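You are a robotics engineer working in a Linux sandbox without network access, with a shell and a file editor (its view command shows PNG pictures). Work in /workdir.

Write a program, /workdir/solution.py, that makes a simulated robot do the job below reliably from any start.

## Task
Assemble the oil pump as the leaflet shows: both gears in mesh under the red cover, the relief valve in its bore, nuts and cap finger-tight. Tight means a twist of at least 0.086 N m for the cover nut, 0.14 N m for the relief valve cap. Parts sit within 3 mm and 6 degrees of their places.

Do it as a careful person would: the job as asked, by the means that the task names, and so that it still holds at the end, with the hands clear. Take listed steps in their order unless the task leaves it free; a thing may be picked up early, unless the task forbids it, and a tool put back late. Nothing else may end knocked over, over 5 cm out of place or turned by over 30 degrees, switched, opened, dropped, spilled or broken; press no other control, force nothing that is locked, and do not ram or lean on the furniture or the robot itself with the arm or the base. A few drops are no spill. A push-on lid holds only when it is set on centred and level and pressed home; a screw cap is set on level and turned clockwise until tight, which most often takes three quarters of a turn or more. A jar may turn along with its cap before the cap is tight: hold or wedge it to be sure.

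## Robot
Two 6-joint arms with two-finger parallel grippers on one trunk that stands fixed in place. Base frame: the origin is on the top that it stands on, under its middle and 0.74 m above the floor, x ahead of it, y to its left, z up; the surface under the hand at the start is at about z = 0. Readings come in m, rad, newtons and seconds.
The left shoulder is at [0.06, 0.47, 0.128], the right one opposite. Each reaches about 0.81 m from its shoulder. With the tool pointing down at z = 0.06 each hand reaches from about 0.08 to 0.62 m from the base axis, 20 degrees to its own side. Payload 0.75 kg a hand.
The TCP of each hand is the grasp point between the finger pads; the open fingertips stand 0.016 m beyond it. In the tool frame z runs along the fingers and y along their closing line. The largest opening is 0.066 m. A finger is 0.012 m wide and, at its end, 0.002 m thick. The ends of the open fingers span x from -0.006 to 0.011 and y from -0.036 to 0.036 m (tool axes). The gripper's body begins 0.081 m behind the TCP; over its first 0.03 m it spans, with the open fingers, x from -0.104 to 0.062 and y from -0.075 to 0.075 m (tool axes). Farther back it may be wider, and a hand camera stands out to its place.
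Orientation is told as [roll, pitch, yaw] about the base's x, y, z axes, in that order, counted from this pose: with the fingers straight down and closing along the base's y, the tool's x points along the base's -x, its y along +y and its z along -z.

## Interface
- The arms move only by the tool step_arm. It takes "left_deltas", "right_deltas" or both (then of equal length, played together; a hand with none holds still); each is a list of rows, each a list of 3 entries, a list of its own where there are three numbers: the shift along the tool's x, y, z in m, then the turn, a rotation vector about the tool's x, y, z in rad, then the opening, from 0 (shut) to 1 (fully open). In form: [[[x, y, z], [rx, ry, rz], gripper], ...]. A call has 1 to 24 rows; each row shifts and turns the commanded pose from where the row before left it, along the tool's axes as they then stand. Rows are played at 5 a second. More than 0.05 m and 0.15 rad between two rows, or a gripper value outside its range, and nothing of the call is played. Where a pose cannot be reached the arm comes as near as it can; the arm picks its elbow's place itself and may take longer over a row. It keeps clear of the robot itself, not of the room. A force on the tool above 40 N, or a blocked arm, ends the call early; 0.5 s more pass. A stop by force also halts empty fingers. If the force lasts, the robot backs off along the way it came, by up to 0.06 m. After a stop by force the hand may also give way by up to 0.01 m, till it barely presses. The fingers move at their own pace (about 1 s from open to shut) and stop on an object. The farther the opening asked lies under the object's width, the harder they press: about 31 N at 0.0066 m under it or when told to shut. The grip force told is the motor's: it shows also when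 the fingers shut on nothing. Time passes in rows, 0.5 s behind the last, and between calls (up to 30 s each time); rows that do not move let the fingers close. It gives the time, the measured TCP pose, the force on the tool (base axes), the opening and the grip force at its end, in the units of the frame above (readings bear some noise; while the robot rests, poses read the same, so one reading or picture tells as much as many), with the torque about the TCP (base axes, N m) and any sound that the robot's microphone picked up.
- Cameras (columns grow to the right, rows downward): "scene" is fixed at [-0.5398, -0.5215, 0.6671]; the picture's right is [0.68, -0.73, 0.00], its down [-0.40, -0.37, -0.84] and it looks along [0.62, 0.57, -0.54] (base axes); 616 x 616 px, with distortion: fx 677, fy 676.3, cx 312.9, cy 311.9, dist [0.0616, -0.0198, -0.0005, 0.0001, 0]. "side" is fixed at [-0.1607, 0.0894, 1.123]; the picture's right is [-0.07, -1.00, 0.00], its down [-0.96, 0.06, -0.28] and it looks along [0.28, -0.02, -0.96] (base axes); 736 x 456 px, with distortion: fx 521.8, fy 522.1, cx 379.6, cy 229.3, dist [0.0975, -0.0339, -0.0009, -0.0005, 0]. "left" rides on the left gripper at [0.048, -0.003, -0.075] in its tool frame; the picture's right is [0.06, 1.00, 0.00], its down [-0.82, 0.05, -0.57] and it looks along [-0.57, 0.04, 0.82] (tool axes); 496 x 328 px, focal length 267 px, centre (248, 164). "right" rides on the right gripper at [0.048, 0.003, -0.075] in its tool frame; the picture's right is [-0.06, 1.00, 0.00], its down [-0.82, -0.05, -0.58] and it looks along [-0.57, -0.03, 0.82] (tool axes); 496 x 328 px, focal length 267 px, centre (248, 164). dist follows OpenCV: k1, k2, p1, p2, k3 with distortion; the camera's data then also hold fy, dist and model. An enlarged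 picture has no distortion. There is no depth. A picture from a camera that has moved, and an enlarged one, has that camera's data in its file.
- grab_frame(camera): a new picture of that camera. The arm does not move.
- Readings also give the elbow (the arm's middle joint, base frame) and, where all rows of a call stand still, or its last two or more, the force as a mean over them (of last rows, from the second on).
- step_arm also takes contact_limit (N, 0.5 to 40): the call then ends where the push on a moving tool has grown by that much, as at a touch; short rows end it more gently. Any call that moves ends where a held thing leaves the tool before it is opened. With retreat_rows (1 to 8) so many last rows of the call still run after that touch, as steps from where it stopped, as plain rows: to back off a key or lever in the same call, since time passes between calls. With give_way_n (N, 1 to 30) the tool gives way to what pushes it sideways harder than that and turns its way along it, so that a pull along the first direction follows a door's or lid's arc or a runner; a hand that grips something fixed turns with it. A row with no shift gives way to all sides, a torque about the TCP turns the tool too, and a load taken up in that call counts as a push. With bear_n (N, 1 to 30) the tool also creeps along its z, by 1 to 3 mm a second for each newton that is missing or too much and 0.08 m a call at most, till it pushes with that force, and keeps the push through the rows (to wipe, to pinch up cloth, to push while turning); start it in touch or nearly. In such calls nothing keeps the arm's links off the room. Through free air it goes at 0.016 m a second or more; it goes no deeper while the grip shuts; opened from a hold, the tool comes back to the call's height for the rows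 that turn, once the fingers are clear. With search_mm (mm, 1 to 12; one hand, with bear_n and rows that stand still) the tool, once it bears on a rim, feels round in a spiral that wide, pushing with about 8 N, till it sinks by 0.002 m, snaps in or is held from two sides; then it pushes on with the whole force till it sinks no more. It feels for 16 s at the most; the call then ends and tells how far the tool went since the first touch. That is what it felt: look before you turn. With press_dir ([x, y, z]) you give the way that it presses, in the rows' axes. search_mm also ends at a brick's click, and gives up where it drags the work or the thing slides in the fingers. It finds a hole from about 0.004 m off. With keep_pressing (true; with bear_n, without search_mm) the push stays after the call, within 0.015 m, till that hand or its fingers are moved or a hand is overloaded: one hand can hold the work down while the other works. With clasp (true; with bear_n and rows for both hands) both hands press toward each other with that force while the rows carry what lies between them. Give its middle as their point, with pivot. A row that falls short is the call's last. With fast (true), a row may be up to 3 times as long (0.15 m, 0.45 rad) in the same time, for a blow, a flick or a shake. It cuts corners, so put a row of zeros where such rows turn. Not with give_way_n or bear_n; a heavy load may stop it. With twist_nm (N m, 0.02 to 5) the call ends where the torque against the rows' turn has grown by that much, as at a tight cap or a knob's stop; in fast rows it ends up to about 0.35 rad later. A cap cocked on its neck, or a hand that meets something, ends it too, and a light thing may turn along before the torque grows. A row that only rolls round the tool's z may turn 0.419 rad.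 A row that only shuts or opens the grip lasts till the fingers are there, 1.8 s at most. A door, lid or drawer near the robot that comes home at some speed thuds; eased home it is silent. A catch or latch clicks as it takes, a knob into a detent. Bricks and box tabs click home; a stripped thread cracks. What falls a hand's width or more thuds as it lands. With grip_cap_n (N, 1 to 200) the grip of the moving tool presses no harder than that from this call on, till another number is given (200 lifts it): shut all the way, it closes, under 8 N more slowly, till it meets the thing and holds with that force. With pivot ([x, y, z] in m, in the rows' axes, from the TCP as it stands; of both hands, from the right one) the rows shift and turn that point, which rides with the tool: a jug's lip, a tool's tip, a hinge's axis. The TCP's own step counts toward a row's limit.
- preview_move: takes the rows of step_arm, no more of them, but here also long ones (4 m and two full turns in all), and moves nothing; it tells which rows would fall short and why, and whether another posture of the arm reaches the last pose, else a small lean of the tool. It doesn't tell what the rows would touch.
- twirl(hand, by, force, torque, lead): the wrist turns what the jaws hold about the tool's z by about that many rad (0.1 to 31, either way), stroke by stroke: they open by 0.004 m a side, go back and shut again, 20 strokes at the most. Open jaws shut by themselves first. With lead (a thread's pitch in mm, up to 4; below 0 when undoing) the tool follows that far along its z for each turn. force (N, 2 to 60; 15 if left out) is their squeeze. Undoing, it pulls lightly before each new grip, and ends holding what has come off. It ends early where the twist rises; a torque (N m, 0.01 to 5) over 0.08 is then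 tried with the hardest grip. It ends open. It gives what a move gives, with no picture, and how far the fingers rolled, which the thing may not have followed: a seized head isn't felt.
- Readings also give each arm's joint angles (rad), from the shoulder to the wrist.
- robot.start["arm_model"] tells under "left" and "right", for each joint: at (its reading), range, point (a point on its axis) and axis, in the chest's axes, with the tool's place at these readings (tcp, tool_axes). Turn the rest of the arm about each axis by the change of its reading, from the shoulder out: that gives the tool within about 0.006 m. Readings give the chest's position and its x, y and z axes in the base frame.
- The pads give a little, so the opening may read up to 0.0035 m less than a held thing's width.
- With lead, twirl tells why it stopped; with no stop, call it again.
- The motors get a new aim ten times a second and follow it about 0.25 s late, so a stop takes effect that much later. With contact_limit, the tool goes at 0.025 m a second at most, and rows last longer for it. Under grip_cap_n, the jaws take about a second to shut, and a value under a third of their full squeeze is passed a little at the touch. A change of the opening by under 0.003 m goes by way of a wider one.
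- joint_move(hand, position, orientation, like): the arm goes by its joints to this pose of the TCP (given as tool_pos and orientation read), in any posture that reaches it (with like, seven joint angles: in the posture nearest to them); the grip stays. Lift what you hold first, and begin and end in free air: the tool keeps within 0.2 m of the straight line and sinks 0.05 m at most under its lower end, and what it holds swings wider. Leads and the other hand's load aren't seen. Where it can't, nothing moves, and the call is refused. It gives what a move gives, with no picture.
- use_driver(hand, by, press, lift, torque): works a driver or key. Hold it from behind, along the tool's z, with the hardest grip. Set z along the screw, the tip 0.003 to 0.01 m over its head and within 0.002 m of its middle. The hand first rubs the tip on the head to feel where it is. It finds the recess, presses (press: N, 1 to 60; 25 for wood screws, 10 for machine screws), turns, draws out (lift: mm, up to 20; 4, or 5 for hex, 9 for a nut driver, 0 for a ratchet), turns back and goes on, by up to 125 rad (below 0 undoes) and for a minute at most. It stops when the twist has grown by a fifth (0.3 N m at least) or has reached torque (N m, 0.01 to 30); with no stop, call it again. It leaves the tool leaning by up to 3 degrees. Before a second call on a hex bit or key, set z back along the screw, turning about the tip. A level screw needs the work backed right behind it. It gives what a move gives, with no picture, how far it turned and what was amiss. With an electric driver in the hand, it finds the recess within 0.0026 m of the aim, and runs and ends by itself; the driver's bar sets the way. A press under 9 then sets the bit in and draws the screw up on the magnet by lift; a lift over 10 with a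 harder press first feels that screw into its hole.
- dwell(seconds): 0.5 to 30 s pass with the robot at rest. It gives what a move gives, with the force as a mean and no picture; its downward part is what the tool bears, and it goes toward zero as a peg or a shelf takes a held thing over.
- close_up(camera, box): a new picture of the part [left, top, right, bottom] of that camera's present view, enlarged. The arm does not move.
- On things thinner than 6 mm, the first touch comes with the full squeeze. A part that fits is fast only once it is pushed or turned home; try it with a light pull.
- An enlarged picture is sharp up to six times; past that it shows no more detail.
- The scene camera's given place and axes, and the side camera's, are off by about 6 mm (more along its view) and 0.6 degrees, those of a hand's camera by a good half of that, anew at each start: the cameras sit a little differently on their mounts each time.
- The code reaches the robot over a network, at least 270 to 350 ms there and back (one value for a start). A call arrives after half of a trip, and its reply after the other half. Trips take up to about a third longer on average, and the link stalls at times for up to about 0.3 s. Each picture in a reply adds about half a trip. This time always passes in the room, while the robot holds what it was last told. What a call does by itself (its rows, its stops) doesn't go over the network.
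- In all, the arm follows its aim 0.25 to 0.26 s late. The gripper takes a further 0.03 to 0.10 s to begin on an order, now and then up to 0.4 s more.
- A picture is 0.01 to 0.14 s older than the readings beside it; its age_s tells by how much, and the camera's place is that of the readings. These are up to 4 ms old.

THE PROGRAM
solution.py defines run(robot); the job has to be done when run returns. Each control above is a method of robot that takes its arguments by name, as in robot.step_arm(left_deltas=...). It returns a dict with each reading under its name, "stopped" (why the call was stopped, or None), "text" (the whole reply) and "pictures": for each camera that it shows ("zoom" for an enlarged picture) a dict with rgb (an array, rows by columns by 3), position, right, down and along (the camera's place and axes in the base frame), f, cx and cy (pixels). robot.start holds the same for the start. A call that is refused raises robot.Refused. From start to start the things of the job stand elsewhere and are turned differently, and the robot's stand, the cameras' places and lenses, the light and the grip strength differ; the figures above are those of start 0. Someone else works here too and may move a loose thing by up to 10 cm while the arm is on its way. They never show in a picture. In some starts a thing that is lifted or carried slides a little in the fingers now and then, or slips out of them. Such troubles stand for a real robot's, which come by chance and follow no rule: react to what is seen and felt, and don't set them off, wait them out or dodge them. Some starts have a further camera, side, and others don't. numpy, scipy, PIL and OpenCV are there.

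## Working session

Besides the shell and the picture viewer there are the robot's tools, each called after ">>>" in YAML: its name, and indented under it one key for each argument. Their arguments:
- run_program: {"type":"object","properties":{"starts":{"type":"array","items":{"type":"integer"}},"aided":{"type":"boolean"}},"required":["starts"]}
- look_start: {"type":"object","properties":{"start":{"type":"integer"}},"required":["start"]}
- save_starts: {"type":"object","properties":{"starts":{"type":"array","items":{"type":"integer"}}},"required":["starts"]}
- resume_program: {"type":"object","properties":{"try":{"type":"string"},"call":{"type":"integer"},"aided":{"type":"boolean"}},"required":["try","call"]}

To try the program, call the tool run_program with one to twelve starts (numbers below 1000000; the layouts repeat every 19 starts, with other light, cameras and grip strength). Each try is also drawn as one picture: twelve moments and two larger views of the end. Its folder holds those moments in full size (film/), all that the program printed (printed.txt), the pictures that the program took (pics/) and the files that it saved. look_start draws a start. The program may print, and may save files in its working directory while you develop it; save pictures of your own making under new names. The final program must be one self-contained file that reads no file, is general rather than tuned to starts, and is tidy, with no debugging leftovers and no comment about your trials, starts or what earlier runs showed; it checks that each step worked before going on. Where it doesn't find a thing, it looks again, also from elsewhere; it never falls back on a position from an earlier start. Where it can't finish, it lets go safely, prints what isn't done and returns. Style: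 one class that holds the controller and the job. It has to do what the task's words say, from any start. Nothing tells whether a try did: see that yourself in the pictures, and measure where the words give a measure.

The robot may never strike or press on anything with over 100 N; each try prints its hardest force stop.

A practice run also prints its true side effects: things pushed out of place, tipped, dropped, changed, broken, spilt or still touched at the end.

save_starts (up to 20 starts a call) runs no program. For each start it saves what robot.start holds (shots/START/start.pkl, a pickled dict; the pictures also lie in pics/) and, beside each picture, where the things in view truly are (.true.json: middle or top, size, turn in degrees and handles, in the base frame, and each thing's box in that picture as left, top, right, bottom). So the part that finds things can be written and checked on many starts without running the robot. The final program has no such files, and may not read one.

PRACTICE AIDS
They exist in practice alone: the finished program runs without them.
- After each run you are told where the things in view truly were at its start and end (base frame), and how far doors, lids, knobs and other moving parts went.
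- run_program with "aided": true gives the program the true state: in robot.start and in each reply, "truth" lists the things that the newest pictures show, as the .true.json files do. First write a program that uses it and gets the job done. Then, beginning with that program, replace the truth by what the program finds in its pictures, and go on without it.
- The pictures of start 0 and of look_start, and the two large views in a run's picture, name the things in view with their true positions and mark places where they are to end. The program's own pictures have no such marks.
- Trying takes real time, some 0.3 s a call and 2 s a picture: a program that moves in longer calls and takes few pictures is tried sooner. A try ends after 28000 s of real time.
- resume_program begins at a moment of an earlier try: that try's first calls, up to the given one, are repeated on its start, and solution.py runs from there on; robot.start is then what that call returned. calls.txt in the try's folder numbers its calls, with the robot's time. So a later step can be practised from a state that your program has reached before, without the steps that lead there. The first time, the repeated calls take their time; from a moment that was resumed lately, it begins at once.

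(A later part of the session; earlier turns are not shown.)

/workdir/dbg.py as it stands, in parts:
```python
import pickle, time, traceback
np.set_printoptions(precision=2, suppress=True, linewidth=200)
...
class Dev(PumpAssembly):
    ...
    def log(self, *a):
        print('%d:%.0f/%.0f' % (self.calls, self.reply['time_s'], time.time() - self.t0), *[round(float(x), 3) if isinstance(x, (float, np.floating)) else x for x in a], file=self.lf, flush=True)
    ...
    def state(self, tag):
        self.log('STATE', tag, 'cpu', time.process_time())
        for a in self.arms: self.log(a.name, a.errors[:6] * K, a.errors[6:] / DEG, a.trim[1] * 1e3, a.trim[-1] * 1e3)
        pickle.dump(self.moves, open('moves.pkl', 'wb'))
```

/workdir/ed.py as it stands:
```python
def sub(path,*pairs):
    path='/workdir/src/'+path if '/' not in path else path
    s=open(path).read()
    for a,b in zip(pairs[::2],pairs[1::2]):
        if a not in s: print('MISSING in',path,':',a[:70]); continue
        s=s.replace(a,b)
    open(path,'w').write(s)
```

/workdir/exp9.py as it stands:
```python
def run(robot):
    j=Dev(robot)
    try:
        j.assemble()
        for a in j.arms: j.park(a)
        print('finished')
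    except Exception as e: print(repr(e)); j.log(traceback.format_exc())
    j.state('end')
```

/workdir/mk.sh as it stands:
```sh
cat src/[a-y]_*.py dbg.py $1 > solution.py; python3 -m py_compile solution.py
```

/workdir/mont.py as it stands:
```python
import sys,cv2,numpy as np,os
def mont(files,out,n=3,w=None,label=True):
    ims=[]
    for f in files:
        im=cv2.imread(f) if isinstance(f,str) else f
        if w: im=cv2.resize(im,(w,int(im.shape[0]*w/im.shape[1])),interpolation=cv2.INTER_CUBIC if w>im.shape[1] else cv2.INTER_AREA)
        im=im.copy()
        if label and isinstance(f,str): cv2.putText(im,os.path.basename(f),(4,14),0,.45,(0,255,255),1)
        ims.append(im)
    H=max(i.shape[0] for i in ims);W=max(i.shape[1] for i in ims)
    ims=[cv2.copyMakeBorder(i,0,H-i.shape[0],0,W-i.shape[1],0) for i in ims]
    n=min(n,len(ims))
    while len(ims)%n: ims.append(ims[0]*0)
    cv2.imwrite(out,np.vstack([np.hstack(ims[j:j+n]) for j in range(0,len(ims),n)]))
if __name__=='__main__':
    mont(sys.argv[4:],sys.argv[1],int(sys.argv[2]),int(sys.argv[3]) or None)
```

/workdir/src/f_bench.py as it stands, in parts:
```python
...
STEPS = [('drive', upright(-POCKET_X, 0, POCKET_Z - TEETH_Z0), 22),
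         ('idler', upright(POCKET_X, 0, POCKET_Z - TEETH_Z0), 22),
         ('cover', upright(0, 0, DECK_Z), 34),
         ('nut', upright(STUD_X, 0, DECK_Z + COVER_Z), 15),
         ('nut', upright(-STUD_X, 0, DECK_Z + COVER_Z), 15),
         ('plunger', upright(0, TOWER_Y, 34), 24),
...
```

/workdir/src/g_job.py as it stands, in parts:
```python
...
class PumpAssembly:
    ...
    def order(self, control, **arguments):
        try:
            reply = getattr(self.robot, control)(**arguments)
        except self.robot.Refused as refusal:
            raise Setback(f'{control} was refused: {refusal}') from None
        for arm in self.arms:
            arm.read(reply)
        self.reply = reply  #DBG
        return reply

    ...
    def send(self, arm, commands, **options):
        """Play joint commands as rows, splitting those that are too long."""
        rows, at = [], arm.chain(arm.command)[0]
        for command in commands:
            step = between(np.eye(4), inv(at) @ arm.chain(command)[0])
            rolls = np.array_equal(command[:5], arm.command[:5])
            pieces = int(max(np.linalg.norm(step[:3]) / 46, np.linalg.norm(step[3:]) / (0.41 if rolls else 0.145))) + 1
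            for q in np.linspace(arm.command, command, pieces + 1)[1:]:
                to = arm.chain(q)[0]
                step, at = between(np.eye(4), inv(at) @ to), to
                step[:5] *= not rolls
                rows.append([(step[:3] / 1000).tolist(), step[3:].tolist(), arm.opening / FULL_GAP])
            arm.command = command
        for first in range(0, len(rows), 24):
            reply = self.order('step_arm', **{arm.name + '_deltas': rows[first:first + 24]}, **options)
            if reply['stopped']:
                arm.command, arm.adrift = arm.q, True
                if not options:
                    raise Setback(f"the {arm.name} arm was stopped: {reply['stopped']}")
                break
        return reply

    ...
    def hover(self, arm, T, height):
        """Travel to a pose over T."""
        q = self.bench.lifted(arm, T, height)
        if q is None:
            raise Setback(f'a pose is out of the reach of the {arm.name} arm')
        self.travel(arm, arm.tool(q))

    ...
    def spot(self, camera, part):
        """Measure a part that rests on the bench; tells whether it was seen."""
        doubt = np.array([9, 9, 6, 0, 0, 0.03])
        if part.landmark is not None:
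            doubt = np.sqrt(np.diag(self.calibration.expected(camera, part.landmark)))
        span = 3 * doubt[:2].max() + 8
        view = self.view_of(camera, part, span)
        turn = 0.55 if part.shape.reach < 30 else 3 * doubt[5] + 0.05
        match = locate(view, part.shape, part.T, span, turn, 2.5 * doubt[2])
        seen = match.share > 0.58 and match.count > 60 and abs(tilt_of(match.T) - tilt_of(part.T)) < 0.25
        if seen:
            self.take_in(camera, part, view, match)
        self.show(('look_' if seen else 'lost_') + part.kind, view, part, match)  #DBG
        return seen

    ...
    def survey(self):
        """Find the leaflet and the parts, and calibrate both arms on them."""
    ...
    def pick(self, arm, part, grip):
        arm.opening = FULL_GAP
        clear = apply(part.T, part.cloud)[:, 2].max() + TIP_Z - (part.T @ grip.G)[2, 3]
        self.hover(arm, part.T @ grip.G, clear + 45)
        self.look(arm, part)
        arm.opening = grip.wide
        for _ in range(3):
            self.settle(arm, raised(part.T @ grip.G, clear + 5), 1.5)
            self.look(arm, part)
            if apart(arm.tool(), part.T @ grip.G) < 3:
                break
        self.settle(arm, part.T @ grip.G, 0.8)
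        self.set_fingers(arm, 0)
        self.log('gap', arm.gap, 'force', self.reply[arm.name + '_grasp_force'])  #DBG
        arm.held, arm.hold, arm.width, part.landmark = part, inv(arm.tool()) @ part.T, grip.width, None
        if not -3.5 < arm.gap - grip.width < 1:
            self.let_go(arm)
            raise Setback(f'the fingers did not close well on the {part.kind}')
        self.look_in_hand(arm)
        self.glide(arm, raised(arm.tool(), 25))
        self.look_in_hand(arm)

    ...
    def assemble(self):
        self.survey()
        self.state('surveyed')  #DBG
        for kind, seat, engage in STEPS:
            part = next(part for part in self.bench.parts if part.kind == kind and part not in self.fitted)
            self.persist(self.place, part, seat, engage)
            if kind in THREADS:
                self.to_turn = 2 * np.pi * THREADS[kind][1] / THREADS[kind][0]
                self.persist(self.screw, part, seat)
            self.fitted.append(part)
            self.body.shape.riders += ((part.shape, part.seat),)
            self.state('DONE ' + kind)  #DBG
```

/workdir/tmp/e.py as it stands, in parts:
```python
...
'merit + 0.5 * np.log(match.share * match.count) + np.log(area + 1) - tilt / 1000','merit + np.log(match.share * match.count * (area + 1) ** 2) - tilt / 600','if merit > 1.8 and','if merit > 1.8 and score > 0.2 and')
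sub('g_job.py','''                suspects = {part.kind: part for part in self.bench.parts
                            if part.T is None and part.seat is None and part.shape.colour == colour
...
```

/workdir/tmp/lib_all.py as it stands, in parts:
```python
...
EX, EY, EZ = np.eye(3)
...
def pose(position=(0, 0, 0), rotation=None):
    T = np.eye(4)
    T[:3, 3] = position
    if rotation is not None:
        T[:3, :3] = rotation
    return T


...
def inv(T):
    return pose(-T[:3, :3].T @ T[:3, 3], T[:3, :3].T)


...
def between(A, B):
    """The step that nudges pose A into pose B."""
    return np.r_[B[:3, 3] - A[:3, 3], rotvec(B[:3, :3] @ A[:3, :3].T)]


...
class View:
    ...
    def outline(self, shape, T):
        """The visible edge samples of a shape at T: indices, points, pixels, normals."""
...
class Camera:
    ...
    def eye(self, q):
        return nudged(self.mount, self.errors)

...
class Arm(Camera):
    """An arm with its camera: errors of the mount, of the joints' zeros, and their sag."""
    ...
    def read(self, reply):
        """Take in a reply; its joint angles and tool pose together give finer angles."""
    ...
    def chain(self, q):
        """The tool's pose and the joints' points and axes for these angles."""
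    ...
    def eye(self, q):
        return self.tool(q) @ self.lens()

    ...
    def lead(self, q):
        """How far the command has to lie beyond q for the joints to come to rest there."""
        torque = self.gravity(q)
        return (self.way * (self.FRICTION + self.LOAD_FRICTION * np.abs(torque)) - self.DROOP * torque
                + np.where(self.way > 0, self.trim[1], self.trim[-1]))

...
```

```bash
cd /workdir && cut -c1-170 runs/018_start0/log.txt | head -230
```

```text
1:0/2     TRUE body [160.25 -42.61   0.  ] 102.0 0
1:0/2     TRUE drive [ 22. 153.   0.] -53.0 0
1:0/2     TRUE idler [ 85. 231.   0.] 46.0 0
1:0/2     TRUE cover [136. 121.   0.] -46.0 0
1:0/2     TRUE plunger [ 48. -53.   0.] 72.0 0
1:0/2     TRUE spring [ 148. -169.    0.] 110.0 0
1:0/2     TRUE nut [ 160. -221.    0.] 169.0 0
1:0/2     TRUE nut [ 317. -230.    0.] -13.0 0
1:0/2     TRUE cap [  47. -245.    0.] 1.0 0
2:0/4 fingers 0.948
4:5/7 travel left 4 [330. 470. 170.] [-0.28  0.38  0.55 -0.11 -0.3   0.02]
4:5/7 fingers 0.989
6:9/11 travel right 4 [ 330. -470.  170.] [-0.05  0.32 -0.2  -0.11 -0.01 -0.09]
8:9/15 #1 found_cover share 0.897 671 T [134.87 126.55  -0.  ] yaw -45.8 tilt 0.0 lm 0
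8:9/15 found by side [0.55 0.9  0.97 2.96]
9:9/18 #2 found_gear rack share 0.706 439 T [195.59 195.54   0.03] yaw 91.8 tilt 0.0 lm 1
9:9/18 found by side [0.5  0.71 0.95 2.65]
10:9/21 #3 found_valve rack share 0.707 321 T [ 196.12 -220.32    0.05] yaw 90.3 tilt 0.0 lm 2
10:9/21 found by side [0.44 0.71 0.99 2.57]
11:9/23 #4 found_nut share 0.914 430 T [ 312.73 -222.72   -0.02] yaw 46.6 tilt 0.0 lm 3
11:9/23 found by side [0.52 0.91 0.97 2.92]
12:9/26 #5 found_nut share 0.893 440 T [ 156.05 -217.11   -0.02] yaw 48.8 tilt 0.0 lm 4
12:9/26 found by side [0.5  0.89 0.92 2.82]
13:9/29 #6 found_spring share 0.966 353 T [ 142.94 -166.51   -0.01] yaw 0.4 tilt 0.0 lm 5
13:9/29 found by side [0.59 0.97 0.93 3.07]
15:9/36 #7 found_body share 0.842 1532 T [158.47 -42.63   0.01] yaw 102.4 tilt 0.0 lm 6
15:9/36 found by side [0.45 0.84 1.   2.74]
16:9/43 #8 found_idler share 0.8 601 T [ 81.63 230.97  -0.01] yaw 10.9 tilt 0.0 lm 7
16:9/43 found by side [0.41 0.8  0.95 2.57]
17:9/50 #9 found_drive share 0.846 479 T [ 19.56 152.45   0.01] yaw 127.0 tilt 0.0 lm 8
17:9/50 found by side [0.42 0.85 0.91 2.59]
18:9/58 #10 found_cap share 0.947 510 T [  48.42 -245.65   -0.05] yaw 1.8 tilt 0.0 lm 9
18:9/58 found by side [0.46 0.95 0.77 2.64]
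21:9/80 #11 found_plunger share 0.81 210 T [ 47.44 -53.46   0.01] yaw 0.2 tilt 0.0 lm 10
21:9/80 found by side [0.44 0.81 0.85 2.54]
22:50/87 travel left 4 [107.75 199.18 230.  ] [-0.79 -2.31 -1.42  0.2  -0.18 -0.05]
23:50/91 #12 look_body share 0.741 1278 T [162.23 -43.77   0.04] yaw 102.3 tilt 0.0 lm 6
24:50/95 #13 look_cover share 0.862 646 T [137.71 121.08  -0.11] yaw -45.4 tilt 0.0 lm 0
25:50/96 #14 look_drive share 0.84 719 T [ 23.31 151.15   0.01] yaw 127.4 tilt 0.0 lm 8
26:50/97 #15 look_plunger share 0.828 343 T [ 49.29 -54.63   0.05] yaw 0.3 tilt 0.0 lm 10
27:60/102 travel left 4 [277.96 158.72 230.  ] [ 1.27 -1.4  -0.22 -0.03 -0.06 -0.16]
28:60/103 #16 look_cover share 0.92 688 T [140.57 117.95   0.02] yaw -46.3 tilt 0.0 lm 0
29:60/105 #17 look_drive share 0.791 827 T [ 26.45 150.11   0.07] yaw 126.4 tilt 0.0 lm 8
30:60/106 #18 look_idler share 0.817 673 T [ 90.28 228.24  -0.08] yaw 10.1 tilt 0.0 lm 7
32:70/113 travel left 4 [330. 470. 170.] [-0.38  0.24  2.08 -0.14 -0.41  0.31]
34:76/120 travel right 4 [125.99 -95.77 230.  ] [ 1.55  1.49  1.5   0.41  0.1  -0.02]
35:76/122 #19 look_body share 0.923 1397 T [163.76 -47.19  -0.  ] yaw 101.6 tilt 0.0 lm 6
36:76/125 #20 look_cover share 0.927 689 T [140.73 117.21   0.09] yaw -46.2 tilt 0.0 lm 0
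37:76/126 #21 look_drive share 0.856 751 T [ 26.21 149.88   0.15] yaw 126.2 tilt 0.0 lm 8
38:76/128 #22 look_plunger share 0.914 338 T [ 51.01 -56.91   0.22] yaw -0.9 tilt 0.0 lm 10
39:85/132 travel right 4 [125.99 -95.77 230.  ] [-0.   -1.03 -1.25 -0.41 -0.07  0.1 ]
40:85/133 #23 look_body share 0.836 1369 T [162.16 -46.72   0.24] yaw 101.6 tilt 0.0 lm 6
41:85/134 #24 look_nut share 0.891 395 T [ 317.33 -235.21   -0.05] yaw 46.0 tilt 0.0 lm 3
42:85/136 #25 look_nut share 0.852 419 T [ 160.42 -225.08   -0.03] yaw 48.5 tilt 0.0 lm 4
43:85/137 #26 look_spring share 0.898 353 T [ 149.16 -172.9    -0.01] yaw -3.5 tilt 0.0 lm 5
43:85/137 STATE surveyed cpu 38.255
43:85/137 left [ 2.6  -1.33 -4.74  0.39 -0.03  0.1 ] [-0.57 -0.24 -0.27  3.17 -1.35 -1.02  0.    0.03 -0.03 -0.01 -0.04  0.  ] [ 1.03  1.48 -0.63 -0.21 -1.38  0.2 ] [-0.4
43:85/137 right [-0.28 -1.04 -1.98  0.26 -0.06  0.06] [ 0.48  0.39 -0.15 -4.57  0.87 -2.97  0.    0.02 -0.    0.12  0.02  0.  ] [-1.18  0.64 -0.36 -0.43 -0.12 -0.31] [ 0.
43:85/137 PLAN drive 21.117 left 0 True
45:94/144 travel right 4 [ 330. -470.  170.] [-0.04  0.01  2.16  0.06 -0.58  0.14]
47:102/151 travel left 4 [ 26.14 147.08 129.9 ] [ 0.78 -0.39  0.84 -0.09 -0.14 -0.12]
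48:102/152     TRUE drive [ 28.  92. -14.] -17.0 45
48:102/152 #27 lost_drive share 0.043 629 T [ 18.97 134.61  -1.79] yaw 105.2 tilt 5.1 lm 8
48:102/152 SEARCH drive
49:102/154     TRUE drive [ 29.  94. -15.] -13.0 46
51:102/167 #28 found_drive share 0.739 709 T [51.03 76.49  4.2 ] yaw 167.0 tilt 45.1 lm None
51:102/167 found by left [0.3  0.74 0.93 2.26]
51:102/167 SETBACK the drive was not where it had been
51:102/168 PLAN drive 17.279 left 0 False
52:119/178 travel left 4 [ 23.56 100.   117.68] [ 1.47 -0.53  1.32 -0.21 -0.43 -0.02]
53:119/180 #29 lost_drive share 0.831 59 T [51.17 78.42  5.29] yaw 166.1 tilt 44.5 lm None
53:119/180 SEARCH drive
62:119/223 #30 found_drive share 0.829 563 T [43.17 77.26  4.52] yaw 167.6 tilt 45.9 lm None
62:119/223 found by scene [0.27 0.83 0.93 2.3 ]
62:119/223 SETBACK the drive was not where it had been
62:119/224 PLAN drive 17.032 left 0 False
63:145/229 travel left 4 [ 15.64 101.52 117.38] [ 0.67  0.32 -0.    0.13 -0.14  0.13]
64:145/231 #31 look_drive share 0.74 77 T [52.89 77.38  4.51] yaw -154.1 tilt 46.9 lm None
65:149/235 settle 1 [ 0.76 -0.6   0.3  -0.12 -0.12 -0.02]
66:149/237 #32 look_drive share 0.746 623 T [51.31 76.09  4.43] yaw 167.4 tilt 45.8 lm None
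68:155/242 settle 2 [ 0.29 -0.56  0.62 -0.04 -0.14 -0.01]
69:157/244 gap 12.2 force 30.6
70:157/245 hold change [-0.08  0.24  0.91  0.33 -0.63 -0.2 ] gap 12.2
70:157/245 #33 held_drive share 0.781 489 T [52.   75.84  3.84] yaw 167.9 tilt 46.5 lm None
72:159/249     TRUE drive [29. 94.  8.] -13.0 46
72:159/249 hold change [-0.15  0.06  0.55 -0.04  0.2   0.09] gap 12.2
72:159/249 #34 held_drive share 0.73 486 T [51.67 75.77 25.38] yaw 167.1 tilt 46.0 lm None
75:173/267 travel left 5 [164.68 -62.2  116.53] [0.69 0.18 1.14 0.08 0.29 0.03]
76:173/268     TRUE drive [163. -60.  61.] 147.0 1
76:173/268 hold change [ 0.05 -0.04 -0.41  0.02 -0.09  0.84] gap 12.2
76:173/268 #35 held_drive share 0.788 519 T [165.61 -64.1   60.18] yaw -34.2 tilt 0.3 lm None
77:173/270 #36 look_body share 0.794 423 T [162.92 -46.71   0.09] yaw 101.5 tilt 0.0 lm 6
78:176/272 settle 1 [ 0.14 -0.96  2.54 -0.44  0.26  0.31]
79:176/274     TRUE drive [164. -59.  36.] 147.0 1
79:176/274 hold change [ 0.4   0.06 -0.38 -0.02  0.18  0.03] gap 12.2
79:176/274 #37 held_drive share 0.747 518 T [166.74 -62.81  36.83] yaw -33.8 tilt 0.5 lm None
80:176/275 #38 look_body share 0.793 396 T [162.72 -46.57  -0.01] yaw 101.4 tilt 0.0 lm 6
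84:183/283 settle 3 [-0.57 -0.13 -0.51  0.11  0.12 -0.05]
85:184/285 lower [ -0.31   0.26 -19.88  -0.02  -0.01   0.33] [-0.2, -2.6, 1.3]
86:186/287 lower [ -0.18  -0.58 -14.99  -0.13   0.01   0.36] [2.6, -3.0, 1.4]
87:187/290 lower [-0.22 -0.13 -9.69 -0.24 -0.04  0.34] [0.7, -2.2, 2.2]
88:189/292 lower [-0.17 -0.43 -2.57 -0.17  0.09 -0.38] [2.6, -6.1, 1.1]
89:190/294 lower [-0.38 -0.12 -0.65  0.19  0.03 -0.09] [1.5, -10.6, 9.5]
89:190/294 SHORT drive -0.352
93:195/300     TRUE drive [164. -60.  12.] 147.0 0
93:195/300 #39 look_body share 0.767 1161 T [162.76 -46.78  -0.23] yaw 101.5 tilt 0.0 lm 6
94:195/302 on body [ 0.01  0.    2.15  0.51 -0.3   0.12]
94:195/302 #40 onbody_drive share 0.772 609 T [166.25 -63.92  13.82] yaw -33.4 tilt 0.6 lm None
94:195/302 STATE DONE drive cpu 70.941
94:195/302 left [ 2.56 -1.26 -4.75  0.43 -0.02  0.11] [-0.53 -0.29 -0.22  3.11 -1.37 -0.93  0.    0.03 -0.03 -0.01 -0.01  0.  ] [-1.87 -3.3  -5.31  0.03  3.03  0.55] [-4.
94:195/302 right [-0.27 -1.04 -1.99  0.26 -0.07  0.06] [ 0.45  0.41 -0.17 -4.58  0.87 -2.99  0.    0.02 -0.01  0.13  0.02  0.  ] [-1.3  -0.62 -0.23 -0.27 -0.42 -0.84] [ 0
94:195/302 PLAN idler 13.633 left 0 True
95:202/307 travel left 4 [ 89.52 225.06 110.4 ] [ 0.6  -0.01  0.35 -0.1   0.02  0.14]
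96:202/309 #41 look_idler share 0.802 525 T [ 88.56 227.89  -0.06] yaw 10.4 tilt 0.0 lm 7
97:205/311 settle 1 [-0.13  1.22 -2.22  0.46  0.1  -0.14]
98:205/312 #42 look_idler share 0.738 523 T [ 89.2  227.94  -0.2 ] yaw 10.4 tilt 0.0 lm 7
102:211/319 settle 3 [-0.33  0.7  -0.17  0.    0.07  0.17]
103:213/321 gap 12.2 force 31.2
104:213/322     TRUE idler [ 85. 231.   0.] 47.0 0
104:213/322 hold change [ 0.24  0.2   0.53 -0.05 -0.21 -0.15] gap 12.2
104:213/322 #43 held_idler share 0.713 436 T [ 89.36 228.21  -0.73] yaw 10.5 tilt 0.2 lm None
106:215/325     TRUE idler [ 85. 233.  23.] 46.0 1
106:215/325 hold change [ 0.13 -0.   -0.2  -0.01  0.05  0.23] gap 12.2
106:215/325 #44 held_idler share 0.753 434 T [ 89.3  230.36  22.75] yaw 10.2 tilt 0.4 lm None
108:223/334 travel left 4 [159.23 -33.23 115.42] [ 0.37 -1.23  0.7  -0.41 -0.01  0.18]
109:223/335     TRUE idler [156. -24.  61.] 39.0 1
109:223/335 hold change [-0.07 -0.15 -0.18  0.15 -0.24  0.26] gap 12.2
109:223/335 #45 held_idler share 0.699 432 T [158.57 -27.78  60.41] yaw 2.0 tilt 0.2 lm None
110:223/337 #46 look_body share 0.786 672 T [162.63 -46.79  -0.06] yaw 101.8 tilt 0.0 lm 6
111:226/339 settle 1 [ 0.55 -0.58  1.71 -0.06 -0.1   0.09]
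112:226/340     TRUE idler [156. -25.  37.] 39.0 1
112:226/340 hold change [-0.25  0.34  0.51 -0.33 -0.1  -0.76] gap 12.2
112:226/340 #47 held_idler share 0.69 435 T [158.77 -29.26  36.62] yaw 3.3 tilt 0.2 lm None
113:226/341     TRUE idler [156. -25.  37.] 39.0 1
113:226/342 #48 look_body share 0.743 588 T [162.53 -46.72   0.11] yaw 101.8 tilt 0.0 lm 6
113:226/342 settle 0 [ 0.43 -0.31 -0.54  0.02  0.23 -0.68]
114:229/344 lower [ -0.05  -0.72 -19.95  -0.07   0.17  -0.29] [-0.9, -2.5, 2.5]
115:230/346 lower [ -0.33  -0.28 -13.76  -0.41  -0.19   0.17] [-1.3, 2.2, 0.0]
116:232/348 lower [-0.16 -0.29 -7.57 -0.13  0.08 -0.02] [1.2, -5.2, 1.4]
117:233/350 lower [-0.11  0.33 -3.31 -0.18  0.12 -0.07] [1.3, -2.5, 1.7]
118:234/352 lower [-0.46 -0.32  0.39 -0.02 -0.26 -0.22] [1.0, -4.9, 1.0]
118:234/352 SHORT idler -1.387
122:239/356     TRUE drive [164. -59.  12.] 147.0 0
122:239/356     TRUE idler [157. -25.  12.] 39.0 0
122:239/357 #49 look_body share 0.793 864 T [162.48 -46.53  -0.43] yaw 101.7 tilt 0.0 lm 6
123:239/358 on body [ 0.09  0.28 -0.44  0.36  0.65 -0.32]
123:239/358 #50 onbody_idler share 0.746 507 T [158.65 -29.36  11.03] yaw 2.2 tilt 0.7 lm None
123:239/358 STATE DONE idler cpu 73.439
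123:239/358 left [ 2.8  -1.27 -4.95  0.41 -0.06  0.11] [-0.52 -0.34  0.43  3.12 -1.48 -0.93  0.    0.03 -0.17 -0.21 -0.09  0.  ] [-3.6  -4.93  0.39  2.46  0.03 -1.  ] [-5
123:239/358 right [-0.27 -1.04 -1.98  0.27 -0.07  0.06] [ 0.46  0.39 -0.15 -4.57  0.86 -3.    0.    0.02 -0.    0.12  0.02  0.  ] [-1.3  -0.62 -0.23 -0.27 -0.42 -0.84] [ 
123:239/358 PLAN cover 41.034 left 25 True
124:246/362 travel left 4 [148.66 106.16  86.39] [-1.14 -0.91 -1.12  0.53  0.16 -0.34]
125:246/363 #51 look_cover share 0.919 554 T [139.44 117.22   0.05] yaw -46.5 tilt 0.0 lm 0
126:248/365 settle 1 [-0.44  0.91 -1.89  0.22  0.2   0.17]
127:248/366 #52 look_cover share 0.874 507 T [139.44 117.41  -0.02] yaw -46.5 tilt 0.0 lm 0
129:252/369 settle 2 [-0.26  0.47 -0.62  0.14 -0.09  0.07]
130:253/371 gap 21.0 force 30.8
131:253/371     TRUE cover [136. 121.   0.] -47.0 0
131:253/371 hold change [-0.59 -0.07  0.05 -0.05 -0.    0.72] gap 21.0
131:253/371 #53 held_cover share 0.872 438 T [138.98 117.78  -0.07] yaw -47.2 tilt 0.0 lm None
133:255/375     TRUE cover [136. 122.  23.] -47.0 0
133:255/375 hold change [-0.02 -0.02  0.08  0.11  0.04 -0.01] gap 21.0
133:255/375 #54 held_cover share 0.865 438 T [138.61 118.41  22.96] yaw -47.3 tilt 0.2 lm None
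135:263/386 travel left 4 [160.19 -31.99 141.35] [ 2.11 -0.49  1.32 -0.39 -0.2   0.12]
136:263/387     TRUE cover [158. -42. 107.] 102.0 0
136:263/387 hold change [-0.1  -0.12  0.36  0.43 -0.13  0.04] gap 21.0
136:263/387 #55 held_cover share 0.824 438 T [160.33 -46.29 107.2 ] yaw 101.5 tilt 0.5 lm None
137:263/388     TRUE cover [158. -43. 107.] 102.0 0
137:263/388 #56 look_body share 0.828 507 T [162.49 -46.6   -0.18] yaw 101.5 tilt 0.0 lm 6
138:266/391 settle 1 [ 0.47 -0.91  2.43 -0.28 -0.16 -0.02]
139:266/392     TRUE cover [160. -42.  84.] 102.0 1
139:266/392 hold change [-0.02 -0.02  0.02  0.03 -0.    0.  ] gap 21.0
139:266/392 #57 held_cover share 0.836 438 T [161.93 -45.56  84.29] yaw 101.5 tilt 0.3 lm None
140:266/393     TRUE cover [160. -42.  84.] 102.0 1
140:266/394 #58 look_body share 0.864 508 T [162.55 -46.91  -0.08] yaw 101.6 tilt 0.0 lm 6
143:271/400 settle 3 [ 0.51  0.   -0.59  0.18 -0.    0.02]
144:273/402 lower [  0.71  -0.24 -31.28   0.1   -0.1   -0.02] [0.1, -2.0, 2.6]
145:274/404 lower [ -0.48  -0.65 -24.67  -0.34  -0.01  -0.05] [-0.6, 0.6, 0.2]
146:276/406 lower [  0.37  -0.54 -19.39  -0.16   0.07   0.12] [1.7, -1.5, 1.8]
147:277/409 lower [  0.19  -0.49 -13.42  -0.38  -0.     0.15] [-0.1, -0.9, 2.4]
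148:278/411 lower [ -0.52   0.56 -11.33   0.05  -0.12   0.04] [1.4, -1.7, 4.5]
149:280/414 lower [-0.53 -0.01 -5.81  0.15 -0.11  0.01] [1.0, -4.4, 1.8]
150:281/418 lower [-0.42  0.15 -1.75  0.23 -0.09  0.  ] [1.1, -1.4, 3.7]
151:283/421 lower [-0.38  0.05 -0.87  0.08  0.08  0.12] [0.1, 3.7, 1.5]
152:284/424 lower [-0.34  0.   -0.78  0.07  0.09  0.06] [0.5, 2.0, 3.3]
152:284/424 SHORT cover -0.218
156:288/430     TRUE cover [161. -43.  48.] 103.0 0
156:288/430 #59 look_body share 0.863 585 T [162.8  -46.74  -0.34] yaw 101.6 tilt 0.0 lm 6
157:288/432 on body [-0.2  -0.05 -0.27  0.22 -0.03  0.79]
157:288/432 #60 onbody_cover share 0.851 504 T [162.9  -46.93  47.39] yaw 102.4 tilt 0.2 lm None
157:288/432 STATE DONE cover cpu 75.823
157:288/432 left [ 2.81 -1.29 -4.92  0.38 -0.06  0.11] [-0.52 -0.23  0.4   3.1  -1.39 -0.94  0.    0.02 -0.19 -0.5  -0.09  0.  ] [-3.78 -0.96 -3.02  0.83  1.35 -0.84] [-4
157:288/432 right [-0.27 -1.03 -1.97  0.27 -0.07  0.06] [ 0.43  0.39 -0.16 -4.57  0.85 -3.    0.    0.02 -0.    0.12  0.03  0.  ] [-1.3  -0.62 -0.23 -0.27 -0.42 -0.84] [ 
157:288/432 PLAN nut 21.625 right 0 True
159:298/440 travel left 4 [330. 470. 170.] [ 1.55 -0.07 -1.6   0.01  0.23  0.46]
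160:302/444 travel right 4 [ 317.81 -235.04   71.4 ] [ 0.58  1.2  -0.75 -0.08  0.1   0.03]
161:302/445 #61 look_nut share 0.964 392 T [ 315.98 -236.09   -0.12] yaw 45.7 tilt 0.0 lm 3
162:304/447 settle 1 [-1.03 -0.01 -0.4  -0.32  0.07 -0.08]
163:304/448 #62 look_nut share 0.904 386 T [ 315.97 -236.01   -0.17] yaw 45.8 tilt 0.0 lm 3
164:306/451 settle 1 [-0.32 -0.4  -1.82  0.05  0.15 -0.15]
165:308/453 gap 13.0 force 30.9
166:308/454     TRUE nut [ 316. -230.    0.] -13.0 0
166:308/454 hold change [ 0.29 -0.34  0.45  0.18 -0.39  0.12] gap 13.0
166:308/454 #63 held_nut share 0.872 226 T [ 315.6  -236.27   -0.63] yaw 45.7 tilt 0.4 lm None
168:310/458     TRUE nut [ 315. -231.   25.] -13.0 0
168:310/458 hold change [ 0.07  0.   -0.05 -0.03 -0.17  0.2 ] gap 13.0
168:310/458 #64 held_nut share 0.827 226 T [ 314.48 -237.76   24.04] yaw 45.3 tilt 0.6 lm None
169:316/466 travel right 4 [151.62   0.65 125.06] [-0.87  0.4   0.44  0.36  0.08 -0.06]
170:316/468     TRUE nut [151.   5. 104.] -62.0 1
170:316/468 hold change [-0.15 -0.02  0.18  0.2   1.43 -0.11] gap 13.0
170:316/468 #65 held_nut share 0.77 226 T [152.35   0.25 103.37] yaw -3.4 tilt 1.1 lm None
171:316/470 #66 look_body share 0.842 455 T [161.13 -47.44  -0.05] yaw 101.5 tilt 0.0 lm 6
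172:319/473 settle 1 [-0.64 -0.04 -0.5  -0.19 -0.3   0.12]
173:319/474     TRUE nut [151.   5.  83.] -63.0 0
173:319/474 hold change [ 0.41 -0.03 -0.64 -0.03 -1.23  0.09] gap 13.0
173:319/474 #67 held_nut share 0.779 226 T [151.66   1.04  83.08] yaw -3.7 tilt 0.9 lm None
174:319/475 #68 look_body share 0.84 356 T [161.08 -46.89   0.1 ] yaw 101.6 tilt 0.0 lm 6
176:323/480 settle 2 [ 0.08  0.23 -0.46 -0.04  0.09  0.16]
177:325/482 lower [ -0.16   0.37 -12.09   0.26   0.04   0.08] [0.4, 2.8, 2.9]
178:326/486 lower [-0.09  0.05 -9.29 -0.01  0.07 -0.03] [0.0, 3.6, 3.5]
179:328/489 lower [ 0.07 -0.13 -8.23 -0.01  0.02 -0.05] [0.8, 4.5, 14.4]
180:329/493 lower [ 0.05 -0.05 -8.12 -0.17  0.02 -0.04] [0.5, 3.5, 16.9]
180:329/493 SHORT nut -0.078
184:334/499     TRUE idler [157. -26.  12.] 39.0 0
184:334/499     TRUE nut [150.   5.  70.] -62.0 0
184:334/499 #69 look_body share 0.82 449 T [160.81 -47.05  -0.22] yaw 101.4 tilt 0.0 lm 6
185:334/500 on body [ 0.42 -0.12  1.11  0.26 -0.08  0.52]
185:334/500 #70 onbody_nut share 0.938 390 T [151.14   1.42  70.09] yaw -3.1 tilt 0.3 lm None
185:334/501 SWEEP 20.952 left 240.0
187:345/509 travel right 4 [ 330. -470.  170.] [ 0.73 -0.58 -0.93  0.05 -0.02 -0.39]
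```

```bash
cd /workdir && cut -c1-170 runs/018_start0/log.txt | tail -n +231 | head -50; grep -n "TRUE\|SETBACK\|lost\|SEARCH" runs/018_start2/log.txt | sed -n 10,24p; ls runs/018_start0/film | head -20; sed -n 44,50p runs/018_start0/calls.txt | cut -c1-200
```

```text
189:353/516 travel left 4 [151.14   1.43 114.07] [-2.06 -0.07  0.43 -0.01  0.16 -0.11]
190:353/518 #71 look_body share 0.864 110 T [161.71 -47.14   0.01] yaw 101.8 tilt 0.0 lm 6
191:353/519 on body [-0.08  0.06 -0.25 -0.25  0.25 -0.5 ]
191:353/519 #72 onbody_nut share 0.915 390 T [151.63   0.73  70.07] yaw -3.2 tilt 0.4 lm None
192:357/521 settle 1 [ 0.24 -0.48  0.15  0.05 -0.21  0.07]
193:358/522 settle 1 [ 0.02 -0.32  0.79 -0.19 -0.14 -0.01]
194:360/525 regrip 13.0 [ 0.25 -0.19  1.51 -0.07 -0.05 -0.01]
196:364/536 swift 4.189 to turn 33.51 twist -0.01 None [-0.3  -0.52  2.53]
198:366/539 SETBACK step_arm was refused: row 1 steps farther than a row can; nothing moved
199:368/541 SETBACK a pose is out of the reach of the left arm
200:369/542 SETBACK a pose is out of the reach of the left arm
201:371/543 SETBACK a pose is out of the reach of the left arm
202:372/545 SETBACK a pose is out of the reach of the left arm
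203:373/546 SETBACK a pose is out of the reach of the left arm
204:375/547 SETBACK a pose is out of the reach of the left arm
205:376/548 SETBACK a pose is out of the reach of the left arm
205:376/548 Traceback (most recent call last):
  File "solution.py", line 1798, in run
    j.assemble()
    ~~~~~~~~~~^^
  File "solution.py", line 1754, in assemble
    self.persist(self.screw, part, seat)
    ~~~~~~~~~~~~^^^^^^^^^^^^^^^^^^^^^^^^
  File "solution.py", line 1744, in persist
    raise trouble or Setback('it did not work after several tries')
  File "solution.py", line 1737, in persist
    self.recover()
    ~~~~~~~~~~~~^^
  File "solution.py", line 1728, in recover
    self.let_go(arm)
    ~~~~~~~~~~~^^^^^
  File "solution.py", line 1567, in let_go
    self.glide(arm, raised(arm.tool(), 35))
    ~~~~~~~~~~^^^^^^^^^^^^^^^^^^^^^^^^^^^^^
  File "solution.py", line 1277, in glide
    raise Setback(f'a pose is out of the reach of the {arm.name} arm')
<run_path>.Setback: a pose is out of the reach of the left arm

205:376/548 STATE end cpu 79.46
205:376/548 left [ 2.84 -1.29 -4.97  0.37 -0.07  0.11] [-0.32 -0.16  0.39  3.1  -1.37 -0.95  0.    0.02 -0.2  -0.53 -0.08  0.  ] [-2.44  1.59 -4.63 -0.39  1.09  2.13] [-3
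205:376/548 right [-0.2  -1.07 -2.07  0.24 -0.03  0.06] [ 0.76  0.38  0.33 -4.62  0.79 -2.47  0.   -0.   -0.08  0.48 -0.    0.  ] [-0.48  4.48  0.86 -0.06 -1.41  1.04] [ 
67:69:129/204     TRUE drive [ 118. -195.    0.] -60.0 1
70:71:132/209     TRUE drive [ 117. -197.   22.] -60.0 1
74:73:137/218     TRUE drive [219. -22.  59.] -50.0 0
77:74:137/220     TRUE drive [218. -22.  59.] -50.0 0
80:76:140/225     TRUE drive [220. -23.  37.] -50.0 0
91:88:157/248     TRUE drive [221. -22.  12.] -50.0 0
106:99:179/272     TRUE idler [182. 279.   0.] -38.0 0
109:101:182/276     TRUE idler [180. 282.  21.] -38.0 1
113:103:188/284     TRUE idler [205.  10.  60.] -63.0 0
118:106:191/289     TRUE idler [206.  10.  37.] -63.0 0
121:107:191/291     TRUE idler [206.  10.  35.] -62.0 0
130:116:204/309     TRUE idler [206.  10.  12.] -64.0 0
146:127:221/329     TRUE cover [ 92. 170.  23.] -32.0 0
150:129:227/337     TRUE cover [214.  -5. 107.] 115.0 1
155:132:230/342     TRUE cover [213.  -4.  87.] 114.0 1
00_0s.png
01_17s.png
02_50s.png
03_69s.png
04_86s.png
05_119s.png
06_145s.png
07_186s.png
08_222s.png
09_262s.png
10_334s.png
11_377s.png
44 93.5 s step_arm
45 94.5 s step_arm
46 100.2 s step_arm
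47 101.9 s step_arm
48 102.2 s close_up
49 103.0 s close_up
50 103.6 s close_up
```

View /workdir/runs/018_start0/film.png

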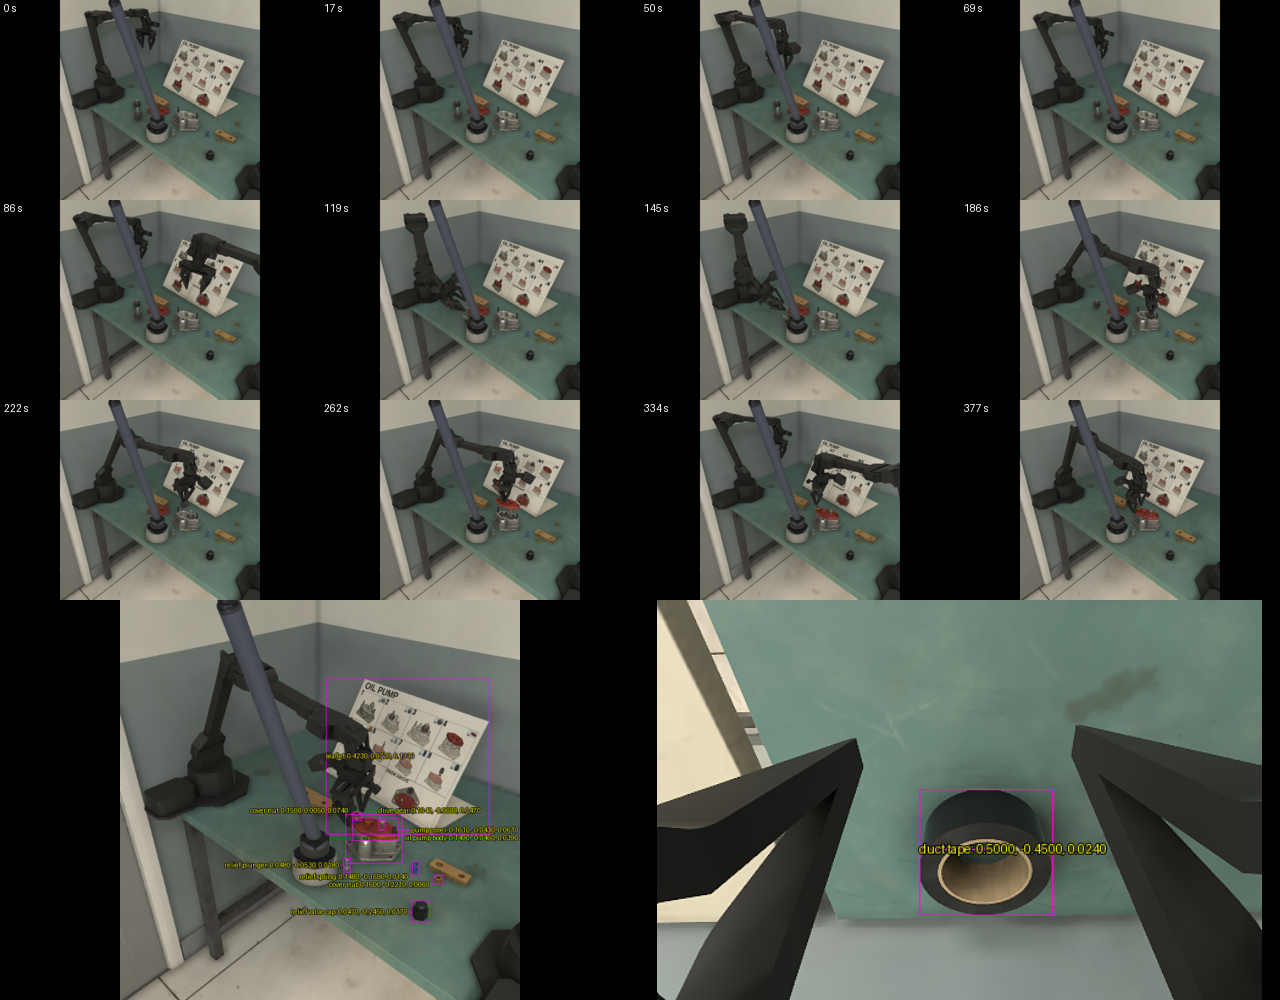

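```bash
cd /workdir && python3 mont.py tmp/m.png 3 400 runs/018_start0/v029* runs/018_start0/v031* runs/018_start0/v032* runs/018_start0/v040* runs/018_start0/v071* runs/018_start0/v072*
```

```text
(no output)
```

View /workdir/tmp/m.png

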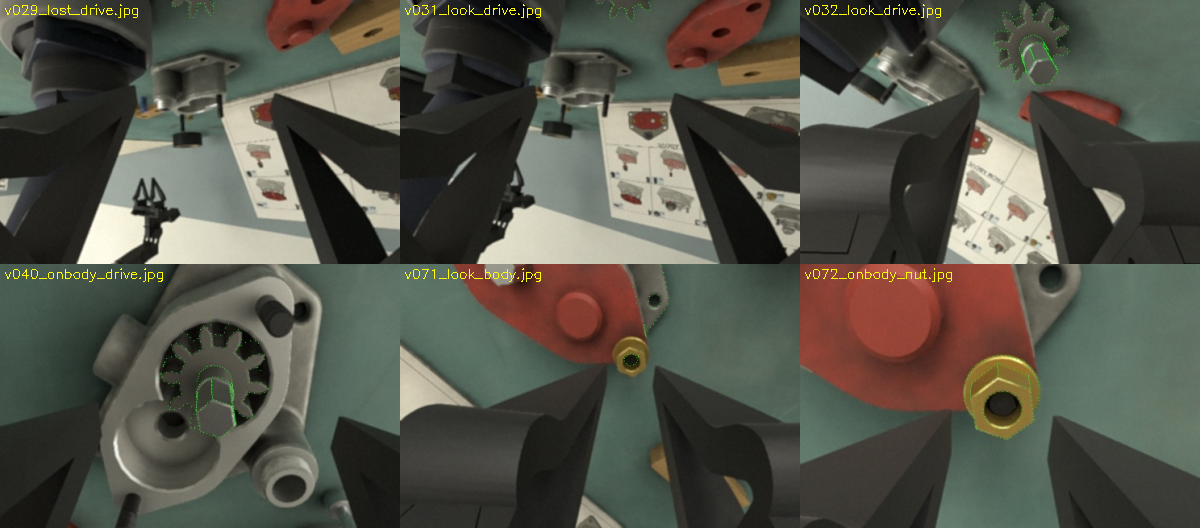

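```bash
cd /workdir && python3 - <<'E'
from ed import sub
sub('g_job.py',
"""            step = between(np.eye(4), inv(at) @ arm.chain(command)[0])
            rolls = np.array_equal(command[:5], arm.command[:5])
            pieces = int(max(np.linalg.norm(step[:3]) / 46, np.linalg.norm(step[3:]) / (0.41 if rolls else 0.145))) + 1
""",
"""            step = between(at, arm.chain(command)[0])
            rolls = np.array_equal(command[:5], arm.command[:5])
            turn = abs(command[5] - arm.command[5]) / 0.41 if rolls else np.linalg.norm(step[3:]) / 0.145
            pieces = int(max(np.linalg.norm(step[:3]) / 46, turn)) + 1
""",
"""        except self.robot.Refused as refusal:
""",
"""        except self.robot.Refused as refusal:
            for arm in self.arms:
                arm.command, arm.adrift = arm.q + arm.lead(arm.q), True
""",
"""        self.hover(arm, part.T @ grip.G, clear + 45)
""",
"""        self.hover(arm, part.T @ grip.G @ pose(-40 * EZ), clear + 5)
""",
"""        turn = 0.55 if part.shape.reach < 30 else 3 * doubt[5] + 0.05
""",
"""        if len(view.outline(part.shape, part.T)[0]) < 80:
            self.log('HIDDEN', part.kind)  #DBG
            return True
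        turn = 0.55 if part.shape.reach < 30 else 3 * doubt[5] + 0.05
""",
'''"""Measure a part that rests on the bench; tells whether it was seen."""''',
'''"""Measure a part that rests on the bench; False if it is in plain view no longer."""''')
s=open('dbg.py').read()
s+='''        mod = types.ModuleType(Arm.__module__); mod.__dict__.update(globals()); sys.modules[Arm.__module__] = mod
        with gzip.open('state_%d.pkl.gz' % self.calls, 'wb', 1) as f: pickle.dump({k: v for k, v in self.__dict__.items() if k not in ('robot', 'lf')}, f)
    @classmethod
    def load(cls, robot, path):
        mod = types.ModuleType(Arm.__module__); mod.__dict__.update(globals()); sys.modules[Arm.__module__] = sys.modules['<run_path>'] = mod
        j = cls.__new__(cls); j.__dict__.update(pickle.load(gzip.open(path))); j.robot = robot; j.lf = open('log.txt', 'w'); j.t0 = time.time()
        return j
'''
s=s.replace("import pickle, time, traceback","import pickle, time, traceback, types, sys, gzip")
open('dbg.py','w').write(s)
sub('g_job.py',"""        self.survey()
        self.state('surveyed')  #DBG
        for kind, seat, engage in STEPS:
""","""        if not self.calibration.sightings:  #DBG
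          self.survey()
        self.state('surveyed')  #DBG
        for kind, seat, engage in STEPS[len(self.fitted):]:
""")
E
cat > lg.sh <<'E'
# compact view of a log
grep -v " lower \| settle \| travel \|hold change\|found by\| left \[\| right \[\|TRUE\| inch \|#[0-9]* \(look\|held\|found\|onbody\)" $1/log.txt | cut -c1-${2:-130}
E
sh mk.sh exp9.py
```

```text
(no output)
```

>>> run_program:
  starts: [2,3,5,6]
  aided: true

```text
start 2: the program ran to its end; ended at 1048 s after 627 calls; force stops 0; side effects: none; picture: runs/019_start2/film.png
truly, at the start (base frame, m): oil pump body middle [0.203, -0.011, 0.039], turned 114.0 degrees; drive gear middle [0.118, -0.195, 0.035], turned -60.0 degrees; idler gear middle [0.182, 0.279, 0.025], turned -37.0 degrees; pump cover middle [0.092, 0.167, 0.013], turned -32.0 degrees; relief plunger middle [0.318, -0.403, 0.018], turned -127.0 degrees; relief spring middle [0.215, -0.137, 0.014], turned 153.0 degrees; cover nut middle [0.05, -0.102, 0.006], turned 62.0 degrees; cover nut middle [0.067, -0.255, 0.006], turned -72.0 degrees; relief valve cap middle [0.274, -0.123, 0.017], turned -3.0 degrees; leaflet middle [0.44, -0.085, 0.133], turned -92.0 degrees; duct tape middle [0.5, -0.45, 0.024], turned -78.0 degrees
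truly, at the end (base frame, m): oil pump body middle [0.202, -0.012, 0.039], turned 111.0 degrees; drive gear middle [0.219, -0.025, 0.047], turned -53.0 degrees; idler gear middle [0.207, 0.008, 0.037], turned -67.0 degrees; pump cover middle [0.213, -0.009, 0.061], turned 111.0 degrees; relief plunger middle [0.167, -0.026, 0.052], turned 0.0 degrees; relief spring middle [0.166, -0.026, 0.062], turned 140.0 degrees; cover nut middle [0.195, 0.038, 0.067], turned 35.0 degrees; cover nut middle [0.231, -0.054, 0.067], turned -116.0 degrees; relief valve cap middle [0.166, -0.026, 0.065], turned -153.0 degrees; duct tape middle [0.5, -0.45, 0.024], turned -78.0 degrees; leaflet middle [0.44, -0.085, 0.133], turned -92.0 degrees
finished

start 3: the program ran to its end; ended at 405 s after 221 calls; force stops 0; side effects: none; picture: runs/019_start3/film.png
truly, at the start (base frame, m): oil pump body middle [0.094, -0.198, 0.039], turned 147.0 degrees; drive gear middle [0.085, -0.016, 0.035], turned 67.0 degrees; idler gear middle [0.236, 0.399, 0.025], turned 71.0 degrees; pump cover middle [0.129, 0.204, 0.013], turned 170.0 degrees; relief plunger middle [0.272, -0.032, 0.018], turned 49.0 degrees; relief spring middle [0.143, -0.085, 0.014], turned -3.0 degrees; cover nut middle [0.119, -0.362, 0.006], turned 52.0 degrees; cover nut middle [0.39, -0.204, 0.006], turned 2.0 degrees; relief valve cap middle [0.235, 0.025, 0.017], turned -41.0 degrees; leaflet middle [0.447, 0.059, 0.133], turned -80.0 degrees; duct tape middle [0.5, -0.35, 0.024], turned -78.0 degrees
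truly, at the end (base frame, m): oil pump body middle [0.094, -0.198, 0.039], turned 147.0 degrees; drive gear middle [0.115, -0.197, 0.047], turned -167.0 degrees; idler gear middle [0.086, -0.178, 0.037], turned -61.0 degrees; pump cover middle [0.101, -0.188, 0.061], turned 147.0 degrees; relief plunger middle [0.272, -0.032, 0.018], turned 49.0 degrees; relief spring middle [0.143, -0.085, 0.014], turned -3.0 degrees; cover nut middle [0.119, -0.362, 0.006], turned 52.0 degrees; cover nut middle [0.39, -0.204, 0.006], turned 2.0 degrees; relief valve cap middle [0.235, 0.025, 0.017], turned -41.0 degrees; duct tape middle [0.5, -0.35, 0.024], turned -78.0 degrees; leaflet middle [0.447, 0.059, 0.133], turned -80.0 degrees
Setback('the right arm fell short')

start 5: the program ran to its end; ended at 1041 s after 632 calls; force stops 0; side effects: none; picture: runs/019_start5/film.png
truly, at the start (base frame, m): oil pump body middle [0.181, 0.042, 0.039], turned -132.0 degrees; drive gear middle [0.188, 0.178, 0.035], turned -6.0 degrees; idler gear middle [0.003, 0.226, 0.025], turned 106.0 degrees; pump cover middle [0.101, 0.254, 0.013], turned 74.0 degrees; relief plunger middle [0.118, -0.206, 0.018], turned 131.0 degrees; relief spring middle [0.033, -0.115, 0.014], turned 91.0 degrees; cover nut middle [0.225, -0.075, 0.006], turned 115.0 degrees; cover nut middle [0.068, -0.33, 0.006], turned 70.0 degrees; relief valve cap middle [0.126, -0.101, 0.017], turned 77.0 degrees; leaflet middle [0.436, 0.095, 0.133], turned -89.0 degrees; duct tape middle [0.5, -0.35, 0.024], turned -78.0 degrees
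truly, at the end (base frame, m): oil pump body middle [0.18, 0.047, 0.039], turned -132.0 degrees; drive gear middle [0.183, 0.067, 0.047], turned -43.0 degrees; idler gear middle [0.16, 0.041, 0.037], turned -131.0 degrees; pump cover middle [0.172, 0.054, 0.061], turned -131.0 degrees; relief plunger middle [0.209, 0.021, 0.052], turned -166.0 degrees; relief spring middle [0.209, 0.022, 0.062], turned -36.0 degrees; cover nut middle [0.204, 0.091, 0.067], turned 110.0 degrees; cover nut middle [0.139, 0.018, 0.067], turned -28.0 degrees; relief valve cap middle [0.209, 0.021, 0.065], turned 116.0 degrees; duct tape middle [0.5, -0.35, 0.024], turned -78.0 degrees; leaflet middle [0.436, 0.095, 0.133], turned -89.0 degrees
finished

start 6: the program ran to its end; ended at 949 s after 581 calls; force stops 0; side effects: none; picture: runs/019_start6/film.png
truly, at the start (base frame, m): oil pump body middle [0.133, -0.113, 0.039], turned 90.0 degrees; drive gear middle [0.087, 0.053, 0.035], turned -175.0 degrees; idler gear middle [0.219, 0.064, 0.025], turned -129.0 degrees; pump cover middle [0.097, 0.268, 0.013], turned -115.0 degrees; relief plunger middle [0.212, -0.437, 0.018], turned 139.0 degrees; relief spring middle [0.105, -0.251, 0.014], turned 21.0 degrees; cover nut middle [0.021, -0.313, 0.006], turned 177.0 degrees; cover nut middle [0.109, -0.21, 0.006], turned 121.0 degrees; relief valve cap middle [0.231, -0.026, 0.017], turned -76.0 degrees; duct tape middle [0.5, -0.45, 0.024], turned -78.0 degrees
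truly, at the end (base frame, m): oil pump body middle [0.131, -0.114, 0.039], turned 90.0 degrees; drive gear middle [0.143, -0.131, 0.047], turned -132.0 degrees; idler gear middle [0.143, -0.096, 0.037], turned 78.0 degrees; pump cover middle [0.143, -0.114, 0.061], turned 91.0 degrees; relief plunger middle [0.093, -0.114, 0.052], turned 141.0 degrees; relief spring middle [0.093, -0.113, 0.062], turned -33.0 degrees; cover nut middle [0.143, -0.065, 0.067], turned -43.0 degrees; cover nut middle [0.143, -0.163, 0.068], turned 124.0 degrees; relief valve cap middle [0.093, -0.114, 0.065], turned -108.0 degrees; duct tape middle [0.5, -0.45, 0.024], turned -78.0 degrees
finished
```

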